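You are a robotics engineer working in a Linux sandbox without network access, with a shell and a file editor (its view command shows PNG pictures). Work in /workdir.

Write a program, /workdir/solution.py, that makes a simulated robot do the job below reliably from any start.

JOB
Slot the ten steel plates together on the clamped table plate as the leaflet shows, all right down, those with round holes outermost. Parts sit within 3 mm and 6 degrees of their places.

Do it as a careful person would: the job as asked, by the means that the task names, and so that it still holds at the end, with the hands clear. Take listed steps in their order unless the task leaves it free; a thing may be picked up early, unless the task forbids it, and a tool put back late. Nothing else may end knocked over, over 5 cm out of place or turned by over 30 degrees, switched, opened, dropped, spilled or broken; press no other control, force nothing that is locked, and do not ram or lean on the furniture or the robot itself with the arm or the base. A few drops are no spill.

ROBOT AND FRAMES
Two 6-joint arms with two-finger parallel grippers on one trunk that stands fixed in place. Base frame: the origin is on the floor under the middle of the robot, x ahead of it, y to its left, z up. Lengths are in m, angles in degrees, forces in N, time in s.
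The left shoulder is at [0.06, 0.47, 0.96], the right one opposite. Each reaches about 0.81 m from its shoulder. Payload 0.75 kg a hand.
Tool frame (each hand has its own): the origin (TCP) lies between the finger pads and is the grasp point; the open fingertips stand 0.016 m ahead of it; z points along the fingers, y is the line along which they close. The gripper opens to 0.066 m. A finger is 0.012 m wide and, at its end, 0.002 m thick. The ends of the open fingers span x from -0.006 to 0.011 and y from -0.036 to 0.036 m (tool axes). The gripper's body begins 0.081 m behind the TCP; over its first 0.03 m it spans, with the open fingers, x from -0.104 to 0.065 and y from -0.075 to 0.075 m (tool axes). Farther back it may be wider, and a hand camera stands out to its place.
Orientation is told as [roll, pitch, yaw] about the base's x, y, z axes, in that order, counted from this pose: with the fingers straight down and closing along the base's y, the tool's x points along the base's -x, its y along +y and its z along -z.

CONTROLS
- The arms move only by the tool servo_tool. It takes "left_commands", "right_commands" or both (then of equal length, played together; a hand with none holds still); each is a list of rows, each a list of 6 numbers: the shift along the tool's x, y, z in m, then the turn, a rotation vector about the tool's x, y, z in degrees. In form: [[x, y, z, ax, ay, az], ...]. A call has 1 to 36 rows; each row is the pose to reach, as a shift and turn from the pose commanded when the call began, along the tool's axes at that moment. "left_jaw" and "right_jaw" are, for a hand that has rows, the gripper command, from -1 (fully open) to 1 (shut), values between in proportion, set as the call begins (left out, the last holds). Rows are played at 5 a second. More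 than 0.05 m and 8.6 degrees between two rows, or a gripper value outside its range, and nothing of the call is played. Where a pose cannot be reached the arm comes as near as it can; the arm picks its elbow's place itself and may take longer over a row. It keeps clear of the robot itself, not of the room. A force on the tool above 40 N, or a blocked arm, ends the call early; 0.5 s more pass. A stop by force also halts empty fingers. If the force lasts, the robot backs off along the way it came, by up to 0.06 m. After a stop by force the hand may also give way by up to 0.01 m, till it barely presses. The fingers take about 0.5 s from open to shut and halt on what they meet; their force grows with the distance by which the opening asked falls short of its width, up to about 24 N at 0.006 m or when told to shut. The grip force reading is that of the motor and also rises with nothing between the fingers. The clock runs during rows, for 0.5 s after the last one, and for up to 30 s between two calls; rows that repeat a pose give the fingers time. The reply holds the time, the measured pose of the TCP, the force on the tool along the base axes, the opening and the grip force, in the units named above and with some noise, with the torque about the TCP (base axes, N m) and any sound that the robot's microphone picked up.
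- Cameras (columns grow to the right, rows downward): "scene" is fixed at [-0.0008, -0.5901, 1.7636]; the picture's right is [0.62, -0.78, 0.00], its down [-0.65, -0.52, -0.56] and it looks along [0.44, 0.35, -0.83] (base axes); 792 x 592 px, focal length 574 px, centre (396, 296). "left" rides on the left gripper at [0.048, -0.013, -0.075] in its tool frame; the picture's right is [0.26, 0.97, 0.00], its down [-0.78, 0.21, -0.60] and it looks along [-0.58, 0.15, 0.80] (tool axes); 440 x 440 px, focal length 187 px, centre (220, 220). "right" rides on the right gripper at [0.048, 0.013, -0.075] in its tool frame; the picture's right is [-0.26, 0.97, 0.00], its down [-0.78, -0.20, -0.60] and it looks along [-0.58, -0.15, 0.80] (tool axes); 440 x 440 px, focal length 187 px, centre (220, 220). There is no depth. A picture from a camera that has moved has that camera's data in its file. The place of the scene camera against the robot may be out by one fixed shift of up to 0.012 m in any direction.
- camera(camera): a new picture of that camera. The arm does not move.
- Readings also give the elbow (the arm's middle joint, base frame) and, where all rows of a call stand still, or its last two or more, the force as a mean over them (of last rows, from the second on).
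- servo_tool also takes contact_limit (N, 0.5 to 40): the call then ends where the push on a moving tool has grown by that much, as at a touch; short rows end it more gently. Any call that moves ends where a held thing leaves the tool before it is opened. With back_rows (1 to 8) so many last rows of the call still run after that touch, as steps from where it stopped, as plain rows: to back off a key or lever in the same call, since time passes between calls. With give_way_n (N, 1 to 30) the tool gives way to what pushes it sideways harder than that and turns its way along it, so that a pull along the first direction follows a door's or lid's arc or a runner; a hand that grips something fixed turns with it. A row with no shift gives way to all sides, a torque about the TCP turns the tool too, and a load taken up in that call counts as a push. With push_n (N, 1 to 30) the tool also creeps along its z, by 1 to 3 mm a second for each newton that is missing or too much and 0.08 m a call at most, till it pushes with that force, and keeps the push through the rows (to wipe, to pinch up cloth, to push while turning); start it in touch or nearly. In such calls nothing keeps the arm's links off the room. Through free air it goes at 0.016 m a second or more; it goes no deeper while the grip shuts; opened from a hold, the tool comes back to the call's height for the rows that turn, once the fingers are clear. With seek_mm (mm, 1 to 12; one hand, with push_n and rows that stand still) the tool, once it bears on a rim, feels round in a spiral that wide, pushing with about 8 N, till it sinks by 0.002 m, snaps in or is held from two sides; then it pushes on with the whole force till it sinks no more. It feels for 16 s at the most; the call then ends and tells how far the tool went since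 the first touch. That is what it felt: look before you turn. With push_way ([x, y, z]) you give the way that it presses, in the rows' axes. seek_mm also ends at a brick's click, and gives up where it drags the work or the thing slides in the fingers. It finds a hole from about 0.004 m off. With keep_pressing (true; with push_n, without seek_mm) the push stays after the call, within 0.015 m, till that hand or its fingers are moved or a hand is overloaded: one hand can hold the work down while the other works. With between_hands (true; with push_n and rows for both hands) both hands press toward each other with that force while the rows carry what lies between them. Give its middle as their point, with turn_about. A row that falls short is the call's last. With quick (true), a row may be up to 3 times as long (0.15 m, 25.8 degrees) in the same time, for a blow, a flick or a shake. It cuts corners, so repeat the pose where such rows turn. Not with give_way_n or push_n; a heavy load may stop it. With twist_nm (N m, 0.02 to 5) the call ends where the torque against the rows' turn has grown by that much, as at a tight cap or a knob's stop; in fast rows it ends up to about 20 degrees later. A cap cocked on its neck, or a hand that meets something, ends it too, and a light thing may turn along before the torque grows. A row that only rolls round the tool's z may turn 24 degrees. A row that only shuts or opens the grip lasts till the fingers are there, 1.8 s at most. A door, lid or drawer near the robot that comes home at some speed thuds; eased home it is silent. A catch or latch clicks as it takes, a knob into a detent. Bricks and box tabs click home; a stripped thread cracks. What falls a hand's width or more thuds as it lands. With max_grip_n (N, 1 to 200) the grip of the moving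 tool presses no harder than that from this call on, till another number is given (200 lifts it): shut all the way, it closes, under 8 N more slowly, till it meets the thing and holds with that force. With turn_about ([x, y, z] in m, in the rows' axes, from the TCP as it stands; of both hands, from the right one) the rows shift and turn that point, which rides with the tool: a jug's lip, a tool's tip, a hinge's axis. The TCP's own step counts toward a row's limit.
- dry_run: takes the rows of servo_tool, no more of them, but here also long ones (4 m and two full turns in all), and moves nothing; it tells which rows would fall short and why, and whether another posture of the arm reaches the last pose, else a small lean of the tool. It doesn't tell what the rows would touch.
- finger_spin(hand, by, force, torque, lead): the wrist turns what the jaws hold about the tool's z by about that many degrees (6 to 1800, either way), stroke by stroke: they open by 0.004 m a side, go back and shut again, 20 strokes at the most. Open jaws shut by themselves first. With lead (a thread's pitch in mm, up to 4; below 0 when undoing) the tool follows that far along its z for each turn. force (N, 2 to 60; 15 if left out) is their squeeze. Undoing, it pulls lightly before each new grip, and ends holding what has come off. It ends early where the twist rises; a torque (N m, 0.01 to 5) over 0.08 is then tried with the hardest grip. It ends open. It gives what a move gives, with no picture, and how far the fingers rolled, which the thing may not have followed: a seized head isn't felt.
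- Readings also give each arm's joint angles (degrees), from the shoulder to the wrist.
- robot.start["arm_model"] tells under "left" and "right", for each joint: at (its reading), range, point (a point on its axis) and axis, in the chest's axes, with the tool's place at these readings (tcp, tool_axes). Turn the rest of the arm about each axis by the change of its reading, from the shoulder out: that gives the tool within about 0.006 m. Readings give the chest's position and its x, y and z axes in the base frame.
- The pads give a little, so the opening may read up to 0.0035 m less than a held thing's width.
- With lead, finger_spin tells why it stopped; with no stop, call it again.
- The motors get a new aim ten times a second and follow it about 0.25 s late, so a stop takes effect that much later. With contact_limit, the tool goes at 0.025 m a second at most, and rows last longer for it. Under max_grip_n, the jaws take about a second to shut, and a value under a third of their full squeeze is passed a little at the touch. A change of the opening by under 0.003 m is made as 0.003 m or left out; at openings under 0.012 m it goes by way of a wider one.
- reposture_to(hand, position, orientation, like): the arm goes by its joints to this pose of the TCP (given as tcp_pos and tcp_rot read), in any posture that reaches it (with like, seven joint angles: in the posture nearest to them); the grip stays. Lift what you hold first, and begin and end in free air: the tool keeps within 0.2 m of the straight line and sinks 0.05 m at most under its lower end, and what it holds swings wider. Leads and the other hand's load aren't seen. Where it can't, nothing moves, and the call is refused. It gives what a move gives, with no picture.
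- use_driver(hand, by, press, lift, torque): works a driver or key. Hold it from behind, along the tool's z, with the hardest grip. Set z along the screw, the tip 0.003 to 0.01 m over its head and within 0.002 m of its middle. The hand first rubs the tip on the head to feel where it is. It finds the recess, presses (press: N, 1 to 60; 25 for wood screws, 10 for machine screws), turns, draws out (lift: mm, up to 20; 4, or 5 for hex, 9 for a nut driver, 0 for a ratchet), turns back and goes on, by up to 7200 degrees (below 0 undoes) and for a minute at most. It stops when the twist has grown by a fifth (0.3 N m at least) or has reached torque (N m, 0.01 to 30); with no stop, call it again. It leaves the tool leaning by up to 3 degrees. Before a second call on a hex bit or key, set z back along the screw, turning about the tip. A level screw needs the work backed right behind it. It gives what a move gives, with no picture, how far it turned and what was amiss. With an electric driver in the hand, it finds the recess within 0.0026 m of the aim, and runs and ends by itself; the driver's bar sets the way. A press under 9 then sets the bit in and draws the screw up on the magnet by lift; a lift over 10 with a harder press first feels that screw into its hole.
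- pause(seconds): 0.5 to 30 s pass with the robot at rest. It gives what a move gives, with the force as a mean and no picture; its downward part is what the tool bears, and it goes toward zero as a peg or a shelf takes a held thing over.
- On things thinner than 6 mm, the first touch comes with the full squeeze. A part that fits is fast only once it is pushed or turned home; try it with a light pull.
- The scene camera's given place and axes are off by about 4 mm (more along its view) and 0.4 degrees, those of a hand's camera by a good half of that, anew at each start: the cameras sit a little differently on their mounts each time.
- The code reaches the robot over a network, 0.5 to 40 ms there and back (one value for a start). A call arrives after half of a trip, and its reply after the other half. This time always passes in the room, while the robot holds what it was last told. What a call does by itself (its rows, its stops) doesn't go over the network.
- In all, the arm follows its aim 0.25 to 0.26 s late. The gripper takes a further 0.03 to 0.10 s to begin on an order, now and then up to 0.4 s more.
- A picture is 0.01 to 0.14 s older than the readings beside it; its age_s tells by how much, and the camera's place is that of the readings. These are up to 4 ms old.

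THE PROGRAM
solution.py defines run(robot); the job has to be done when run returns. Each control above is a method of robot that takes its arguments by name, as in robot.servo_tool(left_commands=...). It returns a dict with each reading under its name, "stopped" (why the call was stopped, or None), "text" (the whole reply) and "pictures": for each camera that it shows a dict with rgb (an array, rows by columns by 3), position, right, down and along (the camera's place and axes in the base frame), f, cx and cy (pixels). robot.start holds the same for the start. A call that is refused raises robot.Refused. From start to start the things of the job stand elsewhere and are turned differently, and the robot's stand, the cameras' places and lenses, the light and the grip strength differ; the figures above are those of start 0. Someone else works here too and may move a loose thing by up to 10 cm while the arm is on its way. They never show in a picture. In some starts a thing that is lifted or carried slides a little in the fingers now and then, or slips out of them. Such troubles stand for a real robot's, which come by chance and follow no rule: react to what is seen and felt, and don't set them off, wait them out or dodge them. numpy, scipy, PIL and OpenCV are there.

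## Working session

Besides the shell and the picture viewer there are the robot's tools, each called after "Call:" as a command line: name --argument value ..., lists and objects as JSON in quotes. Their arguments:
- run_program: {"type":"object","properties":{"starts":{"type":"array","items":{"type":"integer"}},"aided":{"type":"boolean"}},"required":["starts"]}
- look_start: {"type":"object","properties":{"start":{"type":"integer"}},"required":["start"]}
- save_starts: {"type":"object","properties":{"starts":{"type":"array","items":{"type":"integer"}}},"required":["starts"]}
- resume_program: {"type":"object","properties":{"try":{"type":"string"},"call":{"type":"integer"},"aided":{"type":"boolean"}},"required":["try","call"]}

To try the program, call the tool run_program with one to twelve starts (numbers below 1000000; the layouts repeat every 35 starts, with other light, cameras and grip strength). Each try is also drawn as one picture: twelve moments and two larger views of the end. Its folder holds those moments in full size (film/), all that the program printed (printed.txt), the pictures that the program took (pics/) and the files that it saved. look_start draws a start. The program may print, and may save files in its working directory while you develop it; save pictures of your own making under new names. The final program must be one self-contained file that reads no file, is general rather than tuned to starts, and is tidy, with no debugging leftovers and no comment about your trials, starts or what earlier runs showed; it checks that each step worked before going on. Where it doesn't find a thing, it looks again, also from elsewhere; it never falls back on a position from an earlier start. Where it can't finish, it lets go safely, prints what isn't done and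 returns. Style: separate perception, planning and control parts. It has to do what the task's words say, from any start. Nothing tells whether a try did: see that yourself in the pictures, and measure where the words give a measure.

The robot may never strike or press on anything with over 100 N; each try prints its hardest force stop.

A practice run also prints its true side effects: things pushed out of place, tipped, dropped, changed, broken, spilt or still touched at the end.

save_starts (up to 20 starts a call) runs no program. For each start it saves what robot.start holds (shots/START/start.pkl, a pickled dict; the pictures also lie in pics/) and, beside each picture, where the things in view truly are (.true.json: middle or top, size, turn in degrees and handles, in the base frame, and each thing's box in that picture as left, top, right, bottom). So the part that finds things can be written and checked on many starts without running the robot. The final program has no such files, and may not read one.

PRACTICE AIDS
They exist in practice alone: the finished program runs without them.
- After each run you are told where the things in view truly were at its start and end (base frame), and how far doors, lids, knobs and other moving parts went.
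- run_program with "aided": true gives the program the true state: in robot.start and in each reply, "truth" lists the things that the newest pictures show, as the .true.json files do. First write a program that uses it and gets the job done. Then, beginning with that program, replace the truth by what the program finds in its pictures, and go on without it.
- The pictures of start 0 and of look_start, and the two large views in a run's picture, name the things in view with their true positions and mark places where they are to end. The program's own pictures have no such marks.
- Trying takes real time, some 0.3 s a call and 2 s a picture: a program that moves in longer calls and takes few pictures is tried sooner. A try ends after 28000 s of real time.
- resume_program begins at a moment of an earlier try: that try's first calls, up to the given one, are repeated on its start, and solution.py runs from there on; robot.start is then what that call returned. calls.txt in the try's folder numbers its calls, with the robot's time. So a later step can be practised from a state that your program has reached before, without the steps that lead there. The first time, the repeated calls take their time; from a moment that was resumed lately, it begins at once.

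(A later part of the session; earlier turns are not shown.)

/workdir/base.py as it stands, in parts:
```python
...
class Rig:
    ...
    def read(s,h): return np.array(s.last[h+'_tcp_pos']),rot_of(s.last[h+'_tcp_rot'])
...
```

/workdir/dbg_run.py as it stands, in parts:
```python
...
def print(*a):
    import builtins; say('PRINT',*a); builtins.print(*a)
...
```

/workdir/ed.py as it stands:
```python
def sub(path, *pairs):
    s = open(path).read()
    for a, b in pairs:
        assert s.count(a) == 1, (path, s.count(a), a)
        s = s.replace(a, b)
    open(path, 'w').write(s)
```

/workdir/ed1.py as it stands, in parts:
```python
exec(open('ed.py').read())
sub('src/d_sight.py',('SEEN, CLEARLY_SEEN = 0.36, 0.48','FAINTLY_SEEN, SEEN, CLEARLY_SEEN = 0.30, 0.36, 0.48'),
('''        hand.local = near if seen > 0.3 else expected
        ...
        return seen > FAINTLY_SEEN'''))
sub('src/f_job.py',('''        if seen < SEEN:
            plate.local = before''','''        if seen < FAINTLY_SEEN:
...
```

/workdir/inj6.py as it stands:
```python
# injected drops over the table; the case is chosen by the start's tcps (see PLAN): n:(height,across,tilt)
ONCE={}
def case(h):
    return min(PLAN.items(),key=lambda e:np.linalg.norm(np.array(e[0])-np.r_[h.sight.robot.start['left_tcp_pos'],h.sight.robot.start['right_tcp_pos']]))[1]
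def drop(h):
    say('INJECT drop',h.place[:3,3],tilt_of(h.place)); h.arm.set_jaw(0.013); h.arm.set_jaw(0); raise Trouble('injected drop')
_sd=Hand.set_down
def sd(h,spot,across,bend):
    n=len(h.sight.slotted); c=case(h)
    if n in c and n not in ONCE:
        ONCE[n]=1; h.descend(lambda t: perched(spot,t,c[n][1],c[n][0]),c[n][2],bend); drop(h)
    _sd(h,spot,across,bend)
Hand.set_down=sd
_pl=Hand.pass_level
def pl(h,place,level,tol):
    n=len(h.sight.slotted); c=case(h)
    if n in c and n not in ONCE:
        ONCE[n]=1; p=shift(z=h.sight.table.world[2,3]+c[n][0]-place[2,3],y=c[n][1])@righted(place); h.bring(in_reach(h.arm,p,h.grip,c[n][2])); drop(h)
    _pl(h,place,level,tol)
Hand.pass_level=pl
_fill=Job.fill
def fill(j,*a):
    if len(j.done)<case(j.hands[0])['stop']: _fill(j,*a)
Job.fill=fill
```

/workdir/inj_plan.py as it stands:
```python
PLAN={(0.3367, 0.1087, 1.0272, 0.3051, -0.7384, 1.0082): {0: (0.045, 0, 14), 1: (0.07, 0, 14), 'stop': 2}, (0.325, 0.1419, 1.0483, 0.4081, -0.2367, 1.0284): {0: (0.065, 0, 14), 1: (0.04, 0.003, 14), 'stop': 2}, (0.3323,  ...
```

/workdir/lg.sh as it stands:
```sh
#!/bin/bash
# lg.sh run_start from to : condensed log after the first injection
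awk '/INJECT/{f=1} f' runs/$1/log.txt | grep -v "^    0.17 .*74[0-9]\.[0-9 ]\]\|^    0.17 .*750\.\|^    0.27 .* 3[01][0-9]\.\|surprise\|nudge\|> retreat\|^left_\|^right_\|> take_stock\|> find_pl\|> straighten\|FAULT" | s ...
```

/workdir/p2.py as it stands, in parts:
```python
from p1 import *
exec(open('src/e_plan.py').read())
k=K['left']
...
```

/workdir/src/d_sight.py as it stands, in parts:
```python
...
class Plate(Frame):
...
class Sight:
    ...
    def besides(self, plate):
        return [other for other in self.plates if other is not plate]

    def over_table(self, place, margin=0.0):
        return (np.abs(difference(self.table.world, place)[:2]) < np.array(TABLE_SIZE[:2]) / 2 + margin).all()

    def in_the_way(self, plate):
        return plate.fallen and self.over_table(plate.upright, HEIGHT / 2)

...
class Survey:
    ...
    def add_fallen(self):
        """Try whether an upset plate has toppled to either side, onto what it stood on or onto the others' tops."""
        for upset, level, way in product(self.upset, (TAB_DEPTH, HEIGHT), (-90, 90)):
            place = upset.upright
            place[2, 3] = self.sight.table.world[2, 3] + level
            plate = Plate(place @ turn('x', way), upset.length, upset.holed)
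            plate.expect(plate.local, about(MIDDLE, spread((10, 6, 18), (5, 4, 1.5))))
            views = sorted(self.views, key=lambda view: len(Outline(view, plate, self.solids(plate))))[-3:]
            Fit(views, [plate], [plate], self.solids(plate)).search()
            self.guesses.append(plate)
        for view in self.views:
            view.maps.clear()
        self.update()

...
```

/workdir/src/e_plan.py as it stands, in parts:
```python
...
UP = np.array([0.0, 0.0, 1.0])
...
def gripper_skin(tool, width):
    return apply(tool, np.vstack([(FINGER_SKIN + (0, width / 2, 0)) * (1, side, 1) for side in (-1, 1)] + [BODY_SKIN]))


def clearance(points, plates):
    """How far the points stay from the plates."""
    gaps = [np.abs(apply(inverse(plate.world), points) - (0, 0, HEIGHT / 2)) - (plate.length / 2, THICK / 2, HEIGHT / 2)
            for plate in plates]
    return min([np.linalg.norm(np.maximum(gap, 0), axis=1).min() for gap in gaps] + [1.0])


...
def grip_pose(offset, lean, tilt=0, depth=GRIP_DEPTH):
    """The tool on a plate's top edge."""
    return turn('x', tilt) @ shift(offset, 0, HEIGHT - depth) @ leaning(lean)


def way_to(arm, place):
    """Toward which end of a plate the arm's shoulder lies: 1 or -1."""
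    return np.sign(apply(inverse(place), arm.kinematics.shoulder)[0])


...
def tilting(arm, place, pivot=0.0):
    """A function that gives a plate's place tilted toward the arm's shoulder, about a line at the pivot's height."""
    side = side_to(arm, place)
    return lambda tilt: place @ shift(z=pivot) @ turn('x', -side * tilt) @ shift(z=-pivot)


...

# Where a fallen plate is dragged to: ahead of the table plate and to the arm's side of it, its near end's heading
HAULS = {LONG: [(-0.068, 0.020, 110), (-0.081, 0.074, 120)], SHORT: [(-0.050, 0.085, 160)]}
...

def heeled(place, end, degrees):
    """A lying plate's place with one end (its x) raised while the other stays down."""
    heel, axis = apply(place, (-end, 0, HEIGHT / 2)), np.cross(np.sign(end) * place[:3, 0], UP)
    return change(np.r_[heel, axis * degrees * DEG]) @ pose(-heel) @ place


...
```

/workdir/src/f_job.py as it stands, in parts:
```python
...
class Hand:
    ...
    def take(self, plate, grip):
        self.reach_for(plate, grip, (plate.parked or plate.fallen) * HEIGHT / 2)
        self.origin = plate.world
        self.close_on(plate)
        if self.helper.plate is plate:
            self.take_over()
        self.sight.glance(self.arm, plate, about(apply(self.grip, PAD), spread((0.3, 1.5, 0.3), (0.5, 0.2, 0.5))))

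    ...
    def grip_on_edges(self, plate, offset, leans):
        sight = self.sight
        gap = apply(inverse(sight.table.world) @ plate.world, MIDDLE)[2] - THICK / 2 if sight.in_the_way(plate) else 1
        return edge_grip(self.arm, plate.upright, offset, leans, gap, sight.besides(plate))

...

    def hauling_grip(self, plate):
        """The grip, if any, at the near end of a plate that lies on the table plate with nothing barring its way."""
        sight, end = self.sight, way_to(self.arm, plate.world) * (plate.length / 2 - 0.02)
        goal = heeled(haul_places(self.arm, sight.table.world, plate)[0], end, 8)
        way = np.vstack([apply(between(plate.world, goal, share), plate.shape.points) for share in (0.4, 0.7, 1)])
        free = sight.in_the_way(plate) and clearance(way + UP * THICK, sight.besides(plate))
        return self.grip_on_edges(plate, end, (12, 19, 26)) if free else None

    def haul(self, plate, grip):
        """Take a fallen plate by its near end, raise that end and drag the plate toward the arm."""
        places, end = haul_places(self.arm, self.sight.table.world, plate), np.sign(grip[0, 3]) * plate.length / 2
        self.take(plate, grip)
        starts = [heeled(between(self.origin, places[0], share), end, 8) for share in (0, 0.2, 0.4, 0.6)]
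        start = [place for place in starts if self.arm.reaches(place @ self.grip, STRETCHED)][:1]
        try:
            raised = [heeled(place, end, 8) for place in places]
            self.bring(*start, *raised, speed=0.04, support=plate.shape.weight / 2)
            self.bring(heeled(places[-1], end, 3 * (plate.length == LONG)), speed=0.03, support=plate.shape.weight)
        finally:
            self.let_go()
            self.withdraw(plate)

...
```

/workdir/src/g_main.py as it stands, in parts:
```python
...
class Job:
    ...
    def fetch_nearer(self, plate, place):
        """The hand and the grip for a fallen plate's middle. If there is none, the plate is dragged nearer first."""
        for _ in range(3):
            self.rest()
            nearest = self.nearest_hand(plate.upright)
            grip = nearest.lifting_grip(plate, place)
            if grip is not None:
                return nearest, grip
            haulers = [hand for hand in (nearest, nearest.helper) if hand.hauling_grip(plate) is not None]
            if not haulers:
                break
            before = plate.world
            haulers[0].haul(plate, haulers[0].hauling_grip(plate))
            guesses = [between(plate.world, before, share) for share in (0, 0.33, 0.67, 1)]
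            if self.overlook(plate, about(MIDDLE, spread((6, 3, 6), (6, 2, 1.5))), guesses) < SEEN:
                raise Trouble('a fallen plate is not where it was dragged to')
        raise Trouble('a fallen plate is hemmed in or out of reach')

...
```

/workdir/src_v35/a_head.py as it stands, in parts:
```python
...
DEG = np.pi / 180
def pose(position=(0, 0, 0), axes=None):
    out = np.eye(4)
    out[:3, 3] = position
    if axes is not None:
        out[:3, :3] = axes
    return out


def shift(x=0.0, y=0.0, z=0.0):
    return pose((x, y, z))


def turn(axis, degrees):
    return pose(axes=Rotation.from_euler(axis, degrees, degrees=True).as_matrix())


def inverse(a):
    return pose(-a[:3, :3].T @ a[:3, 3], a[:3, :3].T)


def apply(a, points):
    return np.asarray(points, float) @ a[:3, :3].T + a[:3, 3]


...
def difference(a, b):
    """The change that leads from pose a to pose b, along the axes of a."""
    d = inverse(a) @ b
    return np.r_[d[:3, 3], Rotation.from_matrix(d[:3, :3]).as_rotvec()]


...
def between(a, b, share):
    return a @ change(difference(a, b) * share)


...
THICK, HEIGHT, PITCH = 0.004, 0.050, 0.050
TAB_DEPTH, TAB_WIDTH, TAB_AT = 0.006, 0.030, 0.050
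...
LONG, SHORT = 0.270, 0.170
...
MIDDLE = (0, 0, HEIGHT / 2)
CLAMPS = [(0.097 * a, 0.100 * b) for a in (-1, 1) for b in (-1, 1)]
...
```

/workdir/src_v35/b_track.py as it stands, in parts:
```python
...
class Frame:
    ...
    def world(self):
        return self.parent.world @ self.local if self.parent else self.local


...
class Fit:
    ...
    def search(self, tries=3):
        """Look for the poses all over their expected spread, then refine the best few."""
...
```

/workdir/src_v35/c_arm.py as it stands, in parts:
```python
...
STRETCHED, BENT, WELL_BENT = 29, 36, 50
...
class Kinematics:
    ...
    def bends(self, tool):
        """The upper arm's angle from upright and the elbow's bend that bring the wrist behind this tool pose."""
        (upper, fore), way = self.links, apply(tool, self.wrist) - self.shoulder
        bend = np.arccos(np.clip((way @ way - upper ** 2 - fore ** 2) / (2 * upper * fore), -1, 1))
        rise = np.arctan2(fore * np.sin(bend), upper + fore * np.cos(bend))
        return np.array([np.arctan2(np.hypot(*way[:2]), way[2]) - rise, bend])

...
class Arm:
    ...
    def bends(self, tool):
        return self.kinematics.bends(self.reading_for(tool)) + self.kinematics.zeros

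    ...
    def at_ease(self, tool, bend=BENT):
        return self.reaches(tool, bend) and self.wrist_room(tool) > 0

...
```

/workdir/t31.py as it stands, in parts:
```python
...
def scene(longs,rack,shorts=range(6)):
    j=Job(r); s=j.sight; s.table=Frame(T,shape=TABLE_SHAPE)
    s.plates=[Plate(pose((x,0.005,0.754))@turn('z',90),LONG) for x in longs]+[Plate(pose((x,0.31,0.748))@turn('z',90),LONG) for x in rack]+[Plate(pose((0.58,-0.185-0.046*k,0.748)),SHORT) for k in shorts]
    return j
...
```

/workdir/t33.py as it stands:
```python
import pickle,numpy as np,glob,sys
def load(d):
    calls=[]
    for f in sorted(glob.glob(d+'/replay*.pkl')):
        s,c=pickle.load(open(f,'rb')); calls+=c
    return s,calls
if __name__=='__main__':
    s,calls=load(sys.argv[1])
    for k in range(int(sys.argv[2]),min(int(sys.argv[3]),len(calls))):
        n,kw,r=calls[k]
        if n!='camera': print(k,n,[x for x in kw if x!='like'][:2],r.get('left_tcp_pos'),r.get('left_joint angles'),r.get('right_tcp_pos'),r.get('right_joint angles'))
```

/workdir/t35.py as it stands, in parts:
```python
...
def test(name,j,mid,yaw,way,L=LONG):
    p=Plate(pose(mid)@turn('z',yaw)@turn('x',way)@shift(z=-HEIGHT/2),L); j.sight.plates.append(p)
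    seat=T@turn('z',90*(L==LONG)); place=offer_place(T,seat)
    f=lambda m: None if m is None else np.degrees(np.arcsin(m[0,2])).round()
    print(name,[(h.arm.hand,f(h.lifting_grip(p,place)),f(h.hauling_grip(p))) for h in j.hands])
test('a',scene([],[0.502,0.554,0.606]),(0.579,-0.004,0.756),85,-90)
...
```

Call:
run_program --starts '[1,2,4,8,10,12,14,17]' --aided true

```text
start 1: the program ran to its end; ended at 881 s after 401 calls; force stops 0; side effects: none; picture: runs/041_start1/film.png
truly, at the start (base frame, m): long holed plate middle [0.606, 0.31, 0.77], turned -90.0 degrees; long plain rib middle [0.502, 0.31, 0.77], turned -90.0 degrees; long plain rib middle [0.658, 0.31, 0.77], turned -90.0 degrees; long holed plate middle [0.554, 0.31, 0.77], turned -90.0 degrees; short holed plate middle [0.58, -0.277, 0.773], turned 0.0 degrees; short plain rib middle [0.58, -0.185, 0.773], turned 0.0 degrees; short plain rib middle [0.58, -0.231, 0.773], turned 0.0 degrees; short plain rib middle [0.58, -0.323, 0.773], turned 0.0 degrees; short plain rib middle [0.58, -0.415, 0.773], turned 0.0 degrees; short holed plate middle [0.58, -0.369, 0.773], turned 0.0 degrees; green tray middle [0.6, -0.625, 0.757], turned -90.0 degrees
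truly, at the end (base frame, m): long holed plate middle [0.606, 0.31, 0.77], turned -90.0 degrees; long plain rib middle [0.555, 0.005, 0.776], turned 90.0 degrees; long plain rib middle [0.605, 0.005, 0.776], turned 90.0 degrees; long holed plate middle [0.554, 0.31, 0.77], turned -90.0 degrees; short holed plate middle [0.58, -0.277, 0.773], turned 0.0 degrees; short plain rib middle [0.58, -0.185, 0.773], turned 0.0 degrees; short plain rib middle [0.58, -0.231, 0.773], turned 0.0 degrees; short plain rib middle [0.58, -0.323, 0.773], turned 0.0 degrees; short plain rib middle [0.58, -0.415, 0.773], turned 0.0 degrees; short holed plate middle [0.58, -0.369, 0.773], turned 0.0 degrees
Looking again, since injected drop
Looking again, since injected drop
Looking again, since the right hand did not get hold of the plate
Looking again, since the right arm was stopped: stopped in row 18 (right hand): the held thing left the tool; the commanded pose is now the measured one
Not done: 8 plates are not slotted in, and 0 are not right down.

start 2: the program ran to its end; ended at 1230 s after 502 calls; force stops 0; side effects: none; picture: runs/041_start2/film.png
truly, at the start (base frame, m): long holed plate middle [0.606, 0.31, 0.77], turned -90.0 degrees; long plain rib middle [0.502, 0.31, 0.77], turned -90.0 degrees; long plain rib middle [0.658, 0.31, 0.77], turned -90.0 degrees; long holed plate middle [0.554, 0.31, 0.77], turned -90.0 degrees; short holed plate middle [0.58, -0.277, 0.773], turned 0.0 degrees; short plain rib middle [0.58, -0.185, 0.773], turned 0.0 degrees; short plain rib middle [0.58, -0.231, 0.773], turned 0.0 degrees; short plain rib middle [0.58, -0.323, 0.773], turned 0.0 degrees; short plain rib middle [0.58, -0.415, 0.773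], turned 0.0 degrees; short holed plate middle [0.58, -0.369, 0.773], turned 0.0 degrees
truly, at the end (base frame, m): long holed plate middle [0.606, 0.31, 0.77], turned -90.0 degrees; long plain rib middle [0.555, 0.005, 0.776], turned 90.0 degrees; long plain rib middle [0.605, 0.005, 0.776], turned 90.0 degrees; long holed plate middle [0.554, 0.31, 0.77], turned -90.0 degrees; short holed plate middle [0.58, -0.277, 0.773], turned 0.0 degrees; short plain rib middle [0.58, -0.185, 0.773], turned 0.0 degrees; short plain rib middle [0.58, -0.231, 0.773], turned 0.0 degrees; short plain rib middle [0.58, -0.323, 0.773], turned 0.0 degrees; short plain rib middle [0.58, -0.415, 0.773], turned 0.0 degrees; short holed plate middle [0.58, -0.369, 0.773], turned 0.0 degrees
Looking again, since injected drop
Looking again, since the plate is not where it was
Looking again, since injected drop
Looking again, since the left hand did not get hold of the plate
Looking again, since the left hand did not get hold of the plate
Looking again, since the left hand did not get hold of the plate
Looking again, since the right hand did not get hold of the plate
Not done: 8 plates are not slotted in, and 0 are not right down.

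start 4: the program ran to its end; ended at 1548 s after 492 calls; force stops 0; side effects: none; picture: runs/041_start4/film.png
truly, at the start (base frame, m): long holed plate middle [0.606, 0.31, 0.77], turned -90.0 degrees; long plain rib middle [0.502, 0.31, 0.77], turned -90.0 degrees; long plain rib middle [0.658, 0.31, 0.77], turned -90.0 degrees; long holed plate middle [0.554, 0.31, 0.77], turned -90.0 degrees; short holed plate middle [0.58, -0.277, 0.773], turned 0.0 degrees; short plain rib middle [0.58, -0.185, 0.773], turned 0.0 degrees; short plain rib middle [0.58, -0.231, 0.773], turned 0.0 degrees; short plain rib middle [0.58, -0.323, 0.773], turned 0.0 degrees; short plain rib middle [0.58, -0.415, 0.773], turned 0.0 degrees; short holed plate middle [0.58, -0.369, 0.773], turned 0.0 degrees
truly, at the end (base frame, m): long holed plate middle [0.655, 0.005, 0.776], turned -90.0 degrees; long plain rib middle [0.555, 0.006, 0.776], turned 90.0 degrees; long plain rib middle [0.605, 0.006, 0.776], turned -90.0 degrees; long holed plate middle [0.505, 0.005, 0.776], turned 90.0 degrees; short holed plate middle [0.58, -0.277, 0.773], turned 0.0 degrees; short plain rib middle [0.58, -0.185, 0.773], turned 0.0 degrees; short plain rib middle [0.58, -0.231, 0.773], turned 0.0 degrees; short plain rib middle [0.58, -0.323, 0.773], turned 0.0 degrees; short plain rib middle [0.58, -0.415, 0.773], turned 0.0 degrees; short holed plate middle [0.58, -0.369, 0.773], turned 0.0 degrees
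Looking again, since injected drop
Looking again, since injected drop
Not done: 6 plates are not slotted in, and 0 are not right down.

start 8: the program ran to its end; ended at 592 s after 198 calls; force stops 0; side effects: none; picture: runs/041_start8/film.png
truly, at the start (base frame, m): long holed plate middle [0.606, 0.31, 0.77], turned -90.0 degrees; long plain rib middle [0.502, 0.31, 0.77], turned -90.0 degrees; long plain rib middle [0.658, 0.31, 0.77], turned -90.0 degrees; long holed plate middle [0.554, 0.31, 0.77], turned -90.0 degrees; short holed plate middle [0.58, -0.277, 0.773], turned 0.0 degrees; short plain rib middle [0.58, -0.185, 0.773], turned 0.0 degrees; short plain rib middle [0.58, -0.231, 0.773], turned 0.0 degrees; short plain rib middle [0.58, -0.323, 0.773], turned 0.0 degrees; short plain rib middle [0.58, -0.415, 0.773], turned 0.0 degrees; short holed plate middle [0.58, -0.369, 0.773], turned 0.0 degrees
truly, at the end (base frame, m): long holed plate middle [0.606, 0.31, 0.77], turned -90.0 degrees; long plain rib middle [0.502, 0.31, 0.77], turned -90.0 degrees; long plain rib middle [0.629, 0.002, 0.756], turned -92.0 degrees; long holed plate middle [0.554, 0.31, 0.77], turned -90.0 degrees; short holed plate middle [0.58, -0.277, 0.773], turned 0.0 degrees; short plain rib middle [0.58, -0.185, 0.773], turned 0.0 degrees; short plain rib middle [0.58, -0.231, 0.773], turned 0.0 degrees; short plain rib middle [0.58, -0.323, 0.773], turned 0.0 degrees; short plain rib middle [0.58, -0.415, 0.773], turned 0.0 degrees; short holed plate middle [0.58, -0.369, 0.773], turned 0.0 degrees
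Looking again, since injected drop
Looking again, since a fallen plate is hemmed in or out of reach
Looking again, since a fallen plate is hemmed in or out of reach
Looking again, since a fallen plate is hemmed in or out of reach
Looking again, since a fallen plate is hemmed in or out of reach
Giving up, since a fallen plate is hemmed in or out of reach
Not done: 10 plates are not slotted in, and 0 are not right down.

start 10: the program ran to its end; ended at 1504 s after 447 calls; force stops 0; side effects: none; picture: runs/041_start10/film.png
truly, at the start (base frame, m): long holed plate middle [0.606, 0.31, 0.77], turned -90.0 degrees; long plain rib middle [0.502, 0.31, 0.77], turned -90.0 degrees; long plain rib middle [0.658, 0.31, 0.77], turned -90.0 degrees; long holed plate middle [0.554, 0.31, 0.77], turned -90.0 degrees; short holed plate middle [0.58, -0.277, 0.773], turned 0.0 degrees; short plain rib middle [0.58, -0.185, 0.773], turned 0.0 degrees; short plain rib middle [0.58, -0.231, 0.773], turned 0.0 degrees; short plain rib middle [0.58, -0.323, 0.773], turned 0.0 degrees; short plain rib middle [0.58, -0.415, 0.773], turned 0.0 degrees; short holed plate middle [0.58, -0.369, 0.773], turned 0.0 degrees; green tray middle [0.6, -0.625, 0.757], turned -90.0 degrees
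truly, at the end (base frame, m): long holed plate middle [0.655, 0.005, 0.776], turned -90.0 degrees; long plain rib middle [0.555, 0.005, 0.776], turned 90.0 degrees; long plain rib middle [0.605, 0.005, 0.776], turned -90.0 degrees; long holed plate middle [0.433, 0.007, 0.742], turned -91.0 degrees; short holed plate middle [0.58, -0.277, 0.773], turned 0.0 degrees; short plain rib middle [0.58, -0.185, 0.773], turned 0.0 degrees; short plain rib middle [0.58, -0.231, 0.773], turned 0.0 degrees; short plain rib middle [0.58, -0.323, 0.773], turned 0.0 degrees; short plain rib middle [0.58, -0.415, 0.773], turned 0.0 degrees; short holed plate middle [0.58, -0.369, 0.773], turned 0.0 degrees
Looking again, since injected drop
Looking again, since the plate is not where it was
Looking again, since injected drop
Giving up, since the next plate is not found
Not done: 7 plates are not slotted in, and 0 are not right down.

start 12: the program ran to its end; ended at 610 s after 341 calls; force stops 0; side effects: none; picture: runs/041_start12/film.png
truly, at the start (base frame, m): long holed plate middle [0.606, 0.31, 0.77], turned -90.0 degrees; long plain rib middle [0.502, 0.31, 0.77], turned -90.0 degrees; long plain rib middle [0.658, 0.31, 0.77], turned -90.0 degrees; long holed plate middle [0.554, 0.31, 0.77], turned -90.0 degrees; short holed plate middle [0.58, -0.277, 0.773], turned 0.0 degrees; short plain rib middle [0.58, -0.185, 0.773], turned 0.0 degrees; short plain rib middle [0.58, -0.231, 0.773], turned 0.0 degrees; short plain rib middle [0.58, -0.323, 0.773], turned 0.0 degrees; short plain rib middle [0.58, -0.415, 0.773], turned 0.0 degrees; short holed plate middle [0.58, -0.369, 0.773], turned 0.0 degrees
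truly, at the end (base frame, m): long holed plate middle [0.655, 0.006, 0.776], turned -90.0 degrees; long plain rib middle [0.555, 0.006, 0.776], turned -90.0 degrees; long plain rib middle [0.605, 0.006, 0.776], turned -90.0 degrees; long holed plate middle [0.505, 0.006, 0.776], turned -90.0 degrees; short holed plate middle [0.58, -0.277, 0.773], turned 0.0 degrees; short plain rib middle [0.58, -0.185, 0.773], turned 0.0 degrees; short plain rib middle [0.58, -0.231, 0.773], turned 0.0 degrees; short plain rib middle [0.58, 0.081, 0.779], turned 0.0 degrees; short plain rib middle [0.58, -0.069, 0.779], turned 0.0 degrees; short holed plate middle [0.58, -0.369, 0.773], turned 0.0 degrees
Looking again, since injected drop
Looking again, since injected drop
Not done: 4 plates are not slotted in, and 0 are not right down.

start 14: the program ran to its end; ended at 423 s after 247 calls; force stops 1, the hardest at 40 N; side effects: none; picture: runs/041_start14/film.png
truly, at the start (base frame, m): long holed plate middle [0.606, 0.31, 0.77], turned -90.0 degrees; long plain rib middle [0.502, 0.31, 0.77], turned -90.0 degrees; long plain rib middle [0.658, 0.31, 0.77], turned -90.0 degrees; long holed plate middle [0.554, 0.31, 0.77], turned -90.0 degrees; short holed plate middle [0.58, -0.277, 0.773], turned 0.0 degrees; short plain rib middle [0.58, -0.185, 0.773], turned 0.0 degrees; short plain rib middle [0.58, -0.231, 0.773], turned 0.0 degrees; short plain rib middle [0.58, -0.323, 0.773], turned 0.0 degrees; short plain rib middle [0.58, -0.415, 0.773], turned 0.0 degrees; short holed plate middle [0.58, -0.369, 0.773], turned 0.0 degrees
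truly, at the end (base frame, m): long holed plate middle [0.655, 0.006, 0.776], turned -90.0 degrees; long plain rib middle [0.555, 0.006, 0.776], turned -90.0 degrees; long plain rib middle [0.605, 0.006, 0.776], turned -90.0 degrees; long holed plate middle [0.505, 0.005, 0.776], turned -90.0 degrees; short holed plate middle [0.58, -0.277, 0.773], turned 0.0 degrees; short plain rib middle [0.58, -0.185, 0.773], turned 0.0 degrees; short plain rib middle [0.58, -0.231, 0.773], turned 0.0 degrees; short plain rib middle [0.58, -0.323, 0.773], turned 0.0 degrees; short plain rib middle [0.58, -0.415, 0.773], turned 0.0 degrees; short holed plate middle [0.58, -0.369, 0.773], turned 0.0 degrees; green tray middle [0.6, -0.625, 0.757], turned -90.0 degrees
Once more, since the left arm was stopped: stopped in row 10 (left hand): the force on the tool passed its limit at 40 N (the readings are from after the stop); the commanded pose is now the measured one
Once more, since injected drop
Once more, since injected drop
Not done: 6 plates are not slotted in, and 0 are not right down.

start 17: the program ran to its end; ended at 1050 s after 431 calls; force stops 0; side effects: none; picture: runs/041_start17/film.png
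truly, at the start (base frame, m): long holed plate middle [0.606, 0.31, 0.77], turned -90.0 degrees; long plain rib middle [0.502, 0.31, 0.77], turned -90.0 degrees; long plain rib middle [0.658, 0.31, 0.77], turned -90.0 degrees; long holed plate middle [0.554, 0.31, 0.77], turned -90.0 degrees; short holed plate middle [0.58, -0.277, 0.773], turned 0.0 degrees; short plain rib middle [0.58, -0.185, 0.773], turned 0.0 degrees; short plain rib middle [0.58, -0.231, 0.773], turned 0.0 degrees; short plain rib middle [0.58, -0.323, 0.773], turned 0.0 degrees; short plain rib middle [0.58, -0.415, 0.773], turned 0.0 degrees; short holed plate middle [0.58, -0.369, 0.773], turned 0.0 degrees; green tray middle [0.6, -0.625, 0.757], turned -90.0 degrees
truly, at the end (base frame, m): long holed plate middle [0.635, 0.073, 0.759], turned -90.0 degrees; long plain rib middle [0.555, 0.006, 0.776], turned -90.0 degrees; long plain rib middle [0.605, 0.005, 0.776], turned 90.0 degrees; long holed plate middle [0.554, 0.31, 0.77], turned -90.0 degrees; short holed plate middle [0.58, -0.277, 0.773], turned 0.0 degrees; short plain rib middle [0.58, -0.185, 0.773], turned 0.0 degrees; short plain rib middle [0.58, -0.231, 0.773], turned 0.0 degrees; short plain rib middle [0.58, -0.323, 0.773], turned 0.0 degrees; short plain rib middle [0.58, -0.415, 0.773], turned 0.0 degrees; short holed plate middle [0.58, -0.369, 0.773], turned 0.0 degrees; red tray middle [0.48, 0.67, 0.752], turned -90.0 degrees
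Looking again, since injected drop
Looking again, since injected drop
Looking again, since a fallen plate is hemmed in or out of reach
Looking again, since a fallen plate is hemmed in or out of reach
Looking again, since a fallen plate is hemmed in or out of reach
Looking again, since a fallen plate is hemmed in or out of reach
Giving up, since a fallen plate is hemmed in or out of reach
Not done: 8 plates are not slotted in, and 0 are not right down.
```

```bash
cd /workdir && cp -r src src_v36; grep -B16 -A10 STOPPED runs/041_start14/log.txt | grep -v "^left_\|^right_" | cut -c1-170; grep -A22 STOPPED runs/041_start14/log.txt | grep "^left_"
```

```text
      plate moved [ 0.1  0.8  0.5  0.6 -0.   0.1] sup [0.6] off [305.3 -52.   -5.7   0.5  -0.1   0.1] tabs [[-50.1, -11.7], [-49.9, -11.6]] ERR [-0.8  0.3  0.3] yaw 0.1 t
   go l [-1.9  1.2 -3.4  0.1  0.3  0.3] q [ 4. 63. 39. 31. 76. 82.] F [-18.8, 0.6, 1.4] w 0.0202
#9 c28  l surprise [ 0.4  0.1 -0.2  0.   0.2  0. ] sup 0.65
      plate moved [ 0.1 -0.7  0.  -0.6  0.1  0. ] sup [0.76] off [305.4 -52.8  -5.7  -0.1   0.    0.1] tabs [[-50.9, -11.7], [-50.7, -11.7]] ERR [-0.3  0.4  0.3] yaw 0.1 
   go l [ 0.3  0.5 -3.6 -0.1  0.1  0.1] q [ 4. 66. 37. 32. 75. 81.] F [-20.4, 0.7, 1.9] w 0.0202
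     nudge [ 0.2  0.7 -3.1 -0.1  0.2 -0. ] F [-19.4, 1.4, 2.6]
     nudge [ 0.2  0.7 -3.1 -0.1  0.2 -0. ] F [7.9, 0.0, 0.5]
     nudge [-1.6 -0.6 -2.9  0.1  0.7  0.1] F [-14.1, 0.7, 1.4]
> close_on c32
#10 c34 GLANCE [-0.1 -0.6  0.1 -0.3  0.   0.1] sup 0.78
> carry c34
   go l [ 0.8 -0.4  0.8  0.  -0.5 -0. ] q [ 4. 66. 30. 30. 83. 86.] F [-5.8, -0.6, -7.5] w 0.0036
#11 c36 GLANCE [ 0.3 -0.1  0.4  0.3  0.7  0. ] sup 0.71
   go l [ 5.1 -0.6 25.8  0.1 -2.5 -0.1] q [ 4. 66. 18. 30. 92. 91.] F [-7.0, -0.7, -3.6] w 0.0036
#12 c38 GLANCE [ 0.2 -0.   0.2  0.3  0.6 -0. ] sup 0.73
   go l [ -6.    1.8 -23.6   0.6   2.2  -0.1] q [ 19.  67.  26.  29.  80. 102.] F [-3.8, 1.0, -8.3] w 0.0036
   STOPPED call 40 time_s: 126.1
left_tcp_pos: [0.5855, 0.0258, 0.8349]
left_tcp_rot: [-16.6, 27.8, 77.5]
left_wrist_force: [-18.6, 12.2, -2.9]
left_mean force: [21.83, -14.67, -11.01]
left_moment: [-0.1, -0.17, 0.04]
left_width: 0.0036
left_gripper_force: 33.4
left_joint angles: [35.1, 66.8, 0.0, 26.8, 20.4, 60.8, 110.7]
left_elbow: [0.3049, 0.298, 1.023]
```

```bash
cd /workdir && for s in 1 2; do ./lg.sh 041_start$s 1 2000 | grep -B7 "did not get hold" | grep -v "> close_on\|> reach"| cut -c1-130; done; for s in 2 10; do ./lg.sh 041_start$s 1 2000 | grep -B6 "is not where it was"; done
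```

```text
   go r [-0.2  1.1  0.9 -0.1  0.1  0.2] q [ 34.  52.  56.  13.  69. 121.] F [3.3, 1.7, 2.1] w 0.0658
      plate moved [-0.  -0.   0.4 -0.1  0.1  0.2] sup [0.59] ERR [ 0.1 -0.  -0.3] yaw 0.2 tilt 82.4/82
   go r [ 0.3  0.5 -0.3  0.2 -0.2 -0. ] q [ 34.  54.  57.  13.  66. 121.] F [4.4, 3.2, 2.7] w 0.0658
      plate moved [-0.4  0.1  0.2 -0.2  0.1  0. ] sup [0.65] ERR [-0.1  0.3 -0. ] yaw 0.3 tilt 82.2/82
   go r [ 0.5 -0.5  2.6  0.1 -0.1  0. ] q [ 34.  56.  57.  13.  65. 120.] F [1.0, 1.2, 4.7] w 0.0655
PRINT Looking again, since the right hand did not get hold of the plate
   go l [-1.8 -0.5  0.9  0.1  0.1 -0.1] q [ 35.  51.  58.  10.  65. 120.] F [4.7, -2.2, 3.1] w 0.0661
      plate moved [ 0.1 -0.4 -0.   0.   0.  -0.1] sup [0.66] ERR [0.3 0.3 0.2] yaw -0.0 tilt 85.0/85
   go l [-2.7  0.4 -2.4  0.3  0.6  0. ] q [ 35.  53.  59.  10.  63. 119.] F [-5.0, 3.3, 2.5] w 0.0661
      plate moved [ 0.1 -0.1 -0.1 -0.1 -0.  -0.1] sup [0.61] ERR [0.3 0.3 0.1] yaw -0.0 tilt 85.0/85
   go l [-1.9  0.8  3.8  0.4  0.7 -0.6] q [ 35.  55.  58.  10.  62. 119.] F [-18.2, 12.8, 10.6] w 0.0661
PRINT Looking again, since the left hand did not get hold of the plate
--
   go l [-0.5 -0.7 -0.3  0.2  0.1 -0.2] q [ 35.  51.  58.  10.  65. 120.] F [3.8, -2.2, 3.2] w 0.0661
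      plate moved [ 0.1 -0.4 -0.   0.1 -0.  -0.1] sup [0.65] ERR [0.7 0.1 0.3] yaw 0.4 tilt 85.0/85
   go l [-0.6 -0.8  0.3  0.   0.3 -0.2] q [ 35.  53.  58.  10.  63. 120.] F [2.7, -1.1, 3.1] w 0.0661
      plate moved [ 0.1 -0.1 -0.1 -0.1 -0.  -0.1] sup [0.61] ERR [0.7 0.  0.2] yaw 0.4 tilt 84.9/85
   go l [-0.6 -0.6  4.7  0.1  0.1 -0.3] q [ 35.  54.  59.  10.  61. 119.] F [1.3, 0.2, 8.4] w 0.0661
PRINT Looking again, since the left hand did not get hold of the plate
--
   go l [ 0.1 -0.  -0.6  0.2  0.2 -0.2] q [ 35.  51.  58.  10.  65. 120.] F [1.8, -0.7, 3.5] w 0.0661
      plate moved [ 0.1 -0.4 -0.   0.1 -0.  -0.1] sup [0.64] ERR [0.7 0.1 0.2] yaw 0.4 tilt 85.1/85
   go l [ 0.7  0.1  0.1  0.1  0.2 -0. ] q [ 35.  53.  58.  10.  63. 120.] F [5.3, -2.8, 2.5] w 0.0661
      plate moved [ 0.1 -0.   0.1 -0.1 -0.1 -0.1] sup [0.61] ERR [ 0.7 -0.   0.2] yaw 0.4 tilt 85.0/85
   go l [ 0.8  0.3  6.  -0.3  0.1  0.1] q [ 35.  54.  59.  10.  61. 119.] F [7.9, -3.7, 11.0] w 0.0661
PRINT Looking again, since the left hand did not get hold of the plate
--
   go r [ 0.5  0.1 -1.3 -0.2  0.1 -0.1] q [ 36.  51.  59.   6.  63. 127.] F [4.4, 1.5, 3.8] w 0.0658
      plate moved [-0.  -0.3  0.   0.   0.   0.2] sup [0.7] ERR [-0.3 -0.1  0.1] yaw -0.3 tilt 85.8/86
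   go r [ 0.6  0.8 -0.  -0.1  0.  -0.2] q [ 36.  53.  59.   7.  61. 127.] F [3.0, 2.6, 3.2] w 0.0658
      plate moved [-0.3 -0.1 -0.2  0.1 -0.1  0.2] sup [0.7] ERR [-0.1  0.2 -0.1] yaw -0.3 tilt 85.9/86
   go r [-0.1 -0.2  6.4 -0.1  0.1  0.3] q [ 36.  54.  59.   7.  60. 126.] F [-2.4, -3.5, 12.8] w 0.0661
PRINT Looking again, since the right hand did not get hold of the plate
SURVEY True table [ 2.1 -2.8 -6.   0.   0.  -0. ]
    0.27 False  [593.8 -66.6 844.7] yaw 89.7 holes 0.10 [0.18 0.11 0.   0.   0.4  0.1  0.33]
=== plate [ 0.6  -0.07  0.84] to [0.61 0.   0.75] call 79
> reach_for c79
   go r [-0.9 -0.8  0.2 -0.4 -0.1  0.2] q [ 29.  53.  37.  23.  67. 111.] F [-16.1, -8.1, -1.6] w 0.02
      plate moved [-0.2 -0.1  0.3  0.   0.1  0.2] sup [0.12] ERR [ 44.5 -67.4 111. ] yaw -6.1 tilt 2.1/90
PRINT Looking again, since the plate is not where it was
    0.27 False  [545.1  11.9 760.1] yaw 80.3 holes 0.00 [0.54 0.53 0.49 0.   0.39 0.66 0.35 0.  ]
=== plate [0.55 0.01 0.75] to [0.56 0.01 0.74] call 122
> haul c122
> reach_for c122
   go l [-0.2 -1.   0.1  0.4  0.1 -0.1] q [ 33.  56.  49.  10.  70. 106.] F [3.4, -2.6, 2.4] w 0.0661
      plate moved [-0.3 -0.1 -0.3  0.  -0.1 -0. ] sup [0.04] ERR [-26.2  30.9   3.7] yaw 3.1 tilt 91.0/90
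PRINT Looking again, since the plate is not where it was
```

```bash
cd /workdir && cat > t36.py <<'E'
from t33 import *
import re
for d in ('runs/041_start1','runs/041_start2'):
    s,calls=load(d); L=open(d+'/log.txt').read().split('\n')
    for i,l in enumerate(L):
        if 'did not get hold' in l:
            c=int(re.search(r'c(\d+)',L[i-1])[1]); print(d,c,[(calls[k][2]['left_width'],calls[k][2]['right_width']) for k in (c,c+1)],[x[:12] for x in L[i-5:i] if x.startswith('#')])
E
python3 t36.py; grep "^    0.27.*yaw" runs/041_start2/log.txt | grep -v " 3[01][0-9]\." | uniq | cut -c1-70
```

```text
runs/041_start1 232 [(0.0659, 0.061), (0.0659, 0.0638)] ['#60 c231  r ']
runs/041_start2 260 [(0.0574, 0.0658), (0.0661, 0.0658)] ['#71 c259  l ']
runs/041_start2 300 [(0.0574, 0.0658), (0.0661, 0.0658)] ['#83 c299  l ']
runs/041_start2 340 [(0.0, 0.0658), (0.0618, 0.0658)] ['#95 c339  l ']
runs/041_start2 380 [(0.0661, 0.0542), (0.0661, 0.0661)] ['#107 c379  r']
    0.27 False  [593.8 -66.6 844.7] yaw 89.7 holes 0.10 [0.18 0.11 0. 
    0.27 False  [571.6   2.  756.7] yaw 95.6 holes 0.01 [0.58 0.5  0.5
    0.27 False  [541.2   4.4 756.7] yaw 90.0 holes 0.01 [0.58 0.57 0.4
    0.27 False  [540.6   4.4 756.8] yaw 90.4 holes 0.01 [0.58 0.55 0.4
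    0.27 False  [540.7   4.4 756.7] yaw 90.4 holes 0.01 [0.57 0.58 0.4
    0.27 False  [547.6   0.2 756.8] yaw 85.7 holes 0.01 [0.57 0.5  0.5
    0.27 False  [547.7   0.1 756.8] yaw 85.5 holes 0.01 [0.59 0.49 0.5
```

```bash
cd /workdir && cat >> ed.py <<'E'
def cut(path,a,b,new=''):
    s=open(path).read(); i=s.index(a); j=s.index(b,i); open(path,'w').write(s[:i]+new+s[j:])
E
cat > e.py <<'E'
exec(open('ed.py').read())
cut('src/e_plan.py','# Where a fallen plate is dragged to','def heeled(','''# Routes for dragging a fallen plate: ahead of the table plate and to the arm's side of it, its near end's heading.
# A long one ends on the near clamp or, from behind those that stand, beside the table plate.
HAULS = {LONG: [[(-0.068, 0.020, 110), (-0.081, 0.074, 120)], [(0.060, 0.170, 90), (0.042, 0.265, 95)]],
         SHORT: [[(-0.050, 0.085, 160)]]}


def near_end(arm, table, plate):
    """Where along a fallen plate to take it by the end that is nearer to the arm, clear of the clamps."""
    def room(end):
        return min(abs(abs(apply(inverse(table) @ plate.world, (end, 0, HEIGHT / 2))[1]) - CLAMPS[-1][1]), 0.024)

    return max(way_to(arm, plate.world) * (plate.length / 2 - np.array([0.02, 0.009])), key=room)


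def haul_route(arm, table, plate, others):
    """The places through which a plate can be dragged until its middle is in reach, if others bar not all ways."""
    way, middle = way_to(arm, plate.world), apply(inverse(table) @ plate.world, MIDDLE)
    along = (inverse(table) @ plate.world)[:2, 0] * way
    lying = turn('z', -np.arctan2(along[1], along[0]) / DEG) @ shift(*-middle[:2]) @ inverse(table) @ plate.world
    for route in HAULS[plate.length]:
        places = [table @ shift(ahead, arm.side * aside) @ turn('z', arm.side * heading) @ lying
                  for ahead, aside, heading in route]
        passed = [heeled(between(a, b, share), way * plate.length / 2, 8)
                  for a, b in zip([plate.world] + places, places) for share in (0.4, 0.7, 1)]
        if all(clearance(apply(place, plate.shape.points) + UP * THICK, others) for place in passed):
            return places
    return None


''')
cut('src/f_job.py','    def hauling_grip(','        self.take(plate, grip)\n        starts','''    def haul_plan(self, plate):
        """The grip and the route for dragging a plate that lies on the table plate, if there are both."""
        arm, sight, table = self.arm, self.sight, self.sight.table.world
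        grip = self.grip_on_edges(plate, near_end(arm, table, plate), (12, 19, 26))
        places = sight.in_the_way(plate) and haul_route(arm, table, plate, sight.besides(plate))
        return (grip, places) if places and grip is not None else None

    def haul(self, plate, grip, places):
        """Take a fallen plate by its near end, raise that end and drag the plate through these places."""
        end = np.sign(grip[0, 3]) * plate.length / 2
''')
sub('src/e_plan.py',("is in reach, if others bar not all ways.","is in reach, unless the others bar the way."))
sub('src/g_main.py',("""            haulers = [hand for hand in (nearest, nearest.helper) if hand.hauling_grip(plate) is not None]
            if not haulers:
                break
            before = plate.world
            haulers[0].haul(plate, haulers[0].hauling_grip(plate))
""","""            hauler = next((hand for hand in (nearest, nearest.helper) if hand.haul_plan(plate)), None)
            if not hauler:
                break
            before = plate.world
            hauler.haul(plate, *hauler.haul_plan(plate))
"""))
sub('src/d_sight.py',('''        """Try whether an upset plate has toppled to either side, onto what it stood on or onto the others' tops."""
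        for upset, level, way in product(self.upset, (TAB_DEPTH, HEIGHT), (-90, 90)):
            place = upset.upright
            place[2, 3] = self.sight.table.world[2, 3] + level
            plate = Plate(place @ turn('x', way), upset.length, upset.holed)
''','''        """Try whether an upset plate has toppled: onto what it stood on, onto the others' tops or off to the bench."""
        landings = [(TAB_DEPTH, 0), (HEIGHT, 0), (-2 * TAB_DEPTH, 0.04)]
        for upset, (level, slide), way in product(self.upset, landings, (-90, 90)):
            place = upset.upright
            place[2, 3] = self.sight.table.world[2, 3] + level
            plate = Plate(place @ turn('x', way) @ shift(z=slide), upset.length, upset.holed)
'''))
E
python3 e.py; sed -i 's/f(h.hauling_grip(p)))/(lambda x: x and (f(x[0]),x[0][0,3].round(3),apply(x[1][-1],MIDDLE)))(h.haul_plan(p)))/' t35.py; cat >> t35.py <<'E'
test('c2',scene([0.605,0.555],[0.554]),(0.632,0.073,0.759),90,-90)
test('c3',scene([0.605,0.555],[0.554]),(0.622,0.27,0.762),95,-90)
test('f',scene([0.605,0.555,0.655],[]),(0.433,0.007,0.742),90,-90)
E
python3 t35.py | sed 's/np.float64//g; s/array//g'; awk 'length>120' src/*.py
```

```text
a [('left', None, None), ('right', None, ((-12.0), (0.126), ([ 0.499, -0.069,  0.756])))]
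a1 [('left', None, ((19.0), (-0.126), ([0.499, 0.079, 0.756]))), ('right', None, None)]
a2 [('left', None, ((19.0), (-0.126), ([0.499, 0.079, 0.756]))), ('right', None, ((-26.0), (0.126), ([ 0.499, -0.069,  0.756])))]
a3 [('left', None, None), ('right', None, None)]
b [('left', None, ((12.0), (-0.126), ([0.499, 0.079, 0.756]))), ('right', None, ((-12.0), (0.126), ([ 0.499, -0.069,  0.756])))]
b1 [('left', None, ((12.0), (-0.126), ([0.499, 0.079, 0.758]))), ('right', None, None)]
b1 [('left', None, ((12.0), (-0.126), ([0.499, 0.079, 0.758]))), ('right', None, None)]
b1 [('left', None, ((12.0), (-0.126), ([0.499, 0.079, 0.758]))), ('right', None, None)]
b2 [('left', None, None), ('right', None, None)]
c [('left', None, None), ('right', None, None)]
d2 [('left', None, None), ('right', None, None)]
d3 [('left', (-12.0), None), ('right', (12.0), None)]
d4 [('left', (-12.0), None), ('right', None, None)]
e [('left', None, None), ('right', None, ((-19.0), (0.065), ([ 0.53 , -0.08 ,  0.806])))]
e [('left', None, ((19.0), (-0.065), ([0.53 , 0.09 , 0.806]))), ('right', None, None)]
c2 [('left', None, None), ('right', None, None)]
c3 [('left', (-1.0), None), ('right', None, None)]
f [('left', (-1.0), None), ('right', (-12.0), None)]
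```

```bash
cd /workdir && cat > t37.py <<'E'
exec(open('t31.py').read().split("def test")[0])
for mid,way in (((0.632,0.073,0.759),-90),((0.682,0.076,0.76),90),((0.629,0.002,0.756),90),((0.615,0.002,0.756),90)):
    j=scene([0.605,0.555],[0.554]); p=Plate(pose(mid)@turn('z',90)@turn('x',way)@shift(z=-HEIGHT/2),LONG); j.sight.plates.append(p); a=j.hands[0].arm; oth=j.sight.besides(p)
    print(mid,'route',haul_route(a,T,p,oth) is not None,'end',near_end(a,T,p))
    for lean in (12,19,26,33,40):
      for tilt in (0,4):
        g=grip_pose(way_to(a,p.upright)*0.126,way_to(a,p.upright)*lean,depth=0.016); t=tilting(a,p.upright,HEIGHT/2)(tilt)@g
        print('  ',lean,tilt,np.degrees(a.bends(t)).round(),a.at_ease(t,STRETCHED),[clearance(gripper_skin(t,s),oth).round(4) for s in (HEIGHT,0.06)])
E
python3 t37.py | sed 's/np.float64//g'; python3 -c "
import pickle;print(pickle.load(open('shots/0/start.pkl','rb'))['arm_model']['left']['range'])"; ./lg.sh 041_start17 1 2000 | grep "^    0.27" | uniq | tail -2
```

```text
(0.632, 0.073, 0.759) route True end 0.115
   12 0 [78. 11.] False [(0.0266), (0.0219)]
   12 4 [73. 22.] False [(0.0224), (0.0175)]
   19 0 [79. 11.] False [(0.0254), (0.0205)]
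   19 4 [68. 33.] False [(0.0221), (0.0171)]
   26 0 [73. 26.] False [(0.025), (0.02)]
   26 4 [66. 39.] True [(0.0221), (0.0171)]
   33 0 [70. 33.] False [(0.0235), (0.02)]
   33 4 [66. 43.] True [(0.0181), (0.0171)]
   40 0 [70. 37.] False [(0.0156), (0.0156)]
   40 4 [66. 45.] True [(0.0102), (0.0102)]
(0.682, 0.076, 0.76) route True end 0.115
   12 0 [78. 11.] False [(0.052), (0.0498)]
   12 4 [78. 11.] False [(0.0491), (0.0473)]
   19 0 [79. 11.] False [(0.0575), (0.0554)]
   19 4 [79. 11.] False [(0.0552), (0.0534)]
   26 0 [80. 11.] False [(0.0599), (0.0599)]
   26 4 [80. 11.] False [(0.0532), (0.0532)]
   33 0 [81. 11.] False [(0.0566), (0.0566)]
   33 4 [81. 11.] False [(0.0506), (0.0506)]
   40 0 [82. 11.] False [(0.0536), (0.0536)]
   40 4 [82. 11.] False [(0.0487), (0.0487)]
(0.629, 0.002, 0.756) route False end 0.126
   12 0 [79. 11.] False [(0.0), (0.0043)]
   12 4 [79. 11.] False [(0.0), (0.0044)]
   19 0 [79. 11.] False [(0.0), (0.0043)]
   19 4 [79. 11.] False [(0.0), (0.0043)]
   26 0 [80. 11.] False [(0.0), (0.0041)]
   26 4 [80. 11.] False [(0.0), (0.0042)]
   33 0 [81. 11.] False [(0.0), (0.004)]
   33 4 [77. 20.] False [(0.0), (0.0041)]
   40 0 [83. 11.] False [(0.0), (0.004)]
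   40 4 [74. 29.] False [(0.0), (0.0039)]
(0.615, 0.002, 0.756) route False end 0.126
   12 0 [79. 11.] False [(0.0085), (0.0038)]
   12 4 [79. 11.] False [(0.004), (0.0)]
   19 0 [79. 11.] False [(0.0084), (0.0036)]
   19 4 [79. 11.] False [(0.004), (0.0)]
   26 0 [80. 11.] False [(0.008), (0.003)]
   26 4 [72. 29.] False [(0.0042), (0.0001)]
   33 0 [76. 23.] False [(0.008), (0.003)]
   33 4 [69. 36.] False [(0.0045), (0.0)]
   40 0 [73. 32.] False [(0.008), (0.003)]
   40 4 [68. 41.] False [(0.0049), (0.0)]
[[-175.0, 175.0], [-104.0, 70.0], [0.0, 0.0], [2.0, 178.0], [-175.0, 175.0], [-105.0, 126.0], [-175.0, 175.0]]
    0.27 True  [656.9  73.5 759.7] yaw 90.3 holes 0.52 [0.69 0.57 0.62 0.68 0.66 0.16 0.31 0.  ]
    0.27 True  [657.   73.5 759.7] yaw 90.3 holes 0.51 [0.68 0.58 0.67 0.67 0.7  0.15 0.22 0.  ]
```

```bash
cd /workdir && cat > e.py <<'E'
exec(open('ed.py').read())
sub('src/f_job.py',("""        sight = self.sight
        gap = apply(inverse(sight.table.world) @ plate.world, MIDDLE)[2] - THICK / 2 if sight.in_the_way(plate) else 1
""","""        sight, spot = self.sight, plate.world @ shift(offset, 0, HEIGHT / 2)
        gap = difference(sight.table.world, spot)[2] - THICK / 2 if sight.over_table(spot, HEIGHT / 2) else 1
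"""))
E
python3 e.py; python3 t35.py | sed 's/np.float64//g; s/array//g' | grep "^c"; python3 plan.py "{1:{0:(0.045,0,14),1:(0.07,0,14),'stop':2},2:{0:(0.065,0,14),1:(0.04,0.003,14),'stop':2},5:{2:(0.03,0,14),'stop':3},10:{2:(0.02,0.0,14),3:(0.02,0.0,14),'stop':4},19:{2:(0.05,0,14),3:(0.03,0,14),'stop':4},17:{2:(0.016,0,14),'stop':3}}" >/dev/null && ./mk.sh inj_plan.py inj6.py
```

```text
c [('left', None, None), ('right', None, None)]
c2 [('left', None, ((12.0), (-0.115), ([0.622, 0.27 , 0.759]))), ('right', None, None)]
c3 [('left', (-1.0), None), ('right', None, None)]
imports
```

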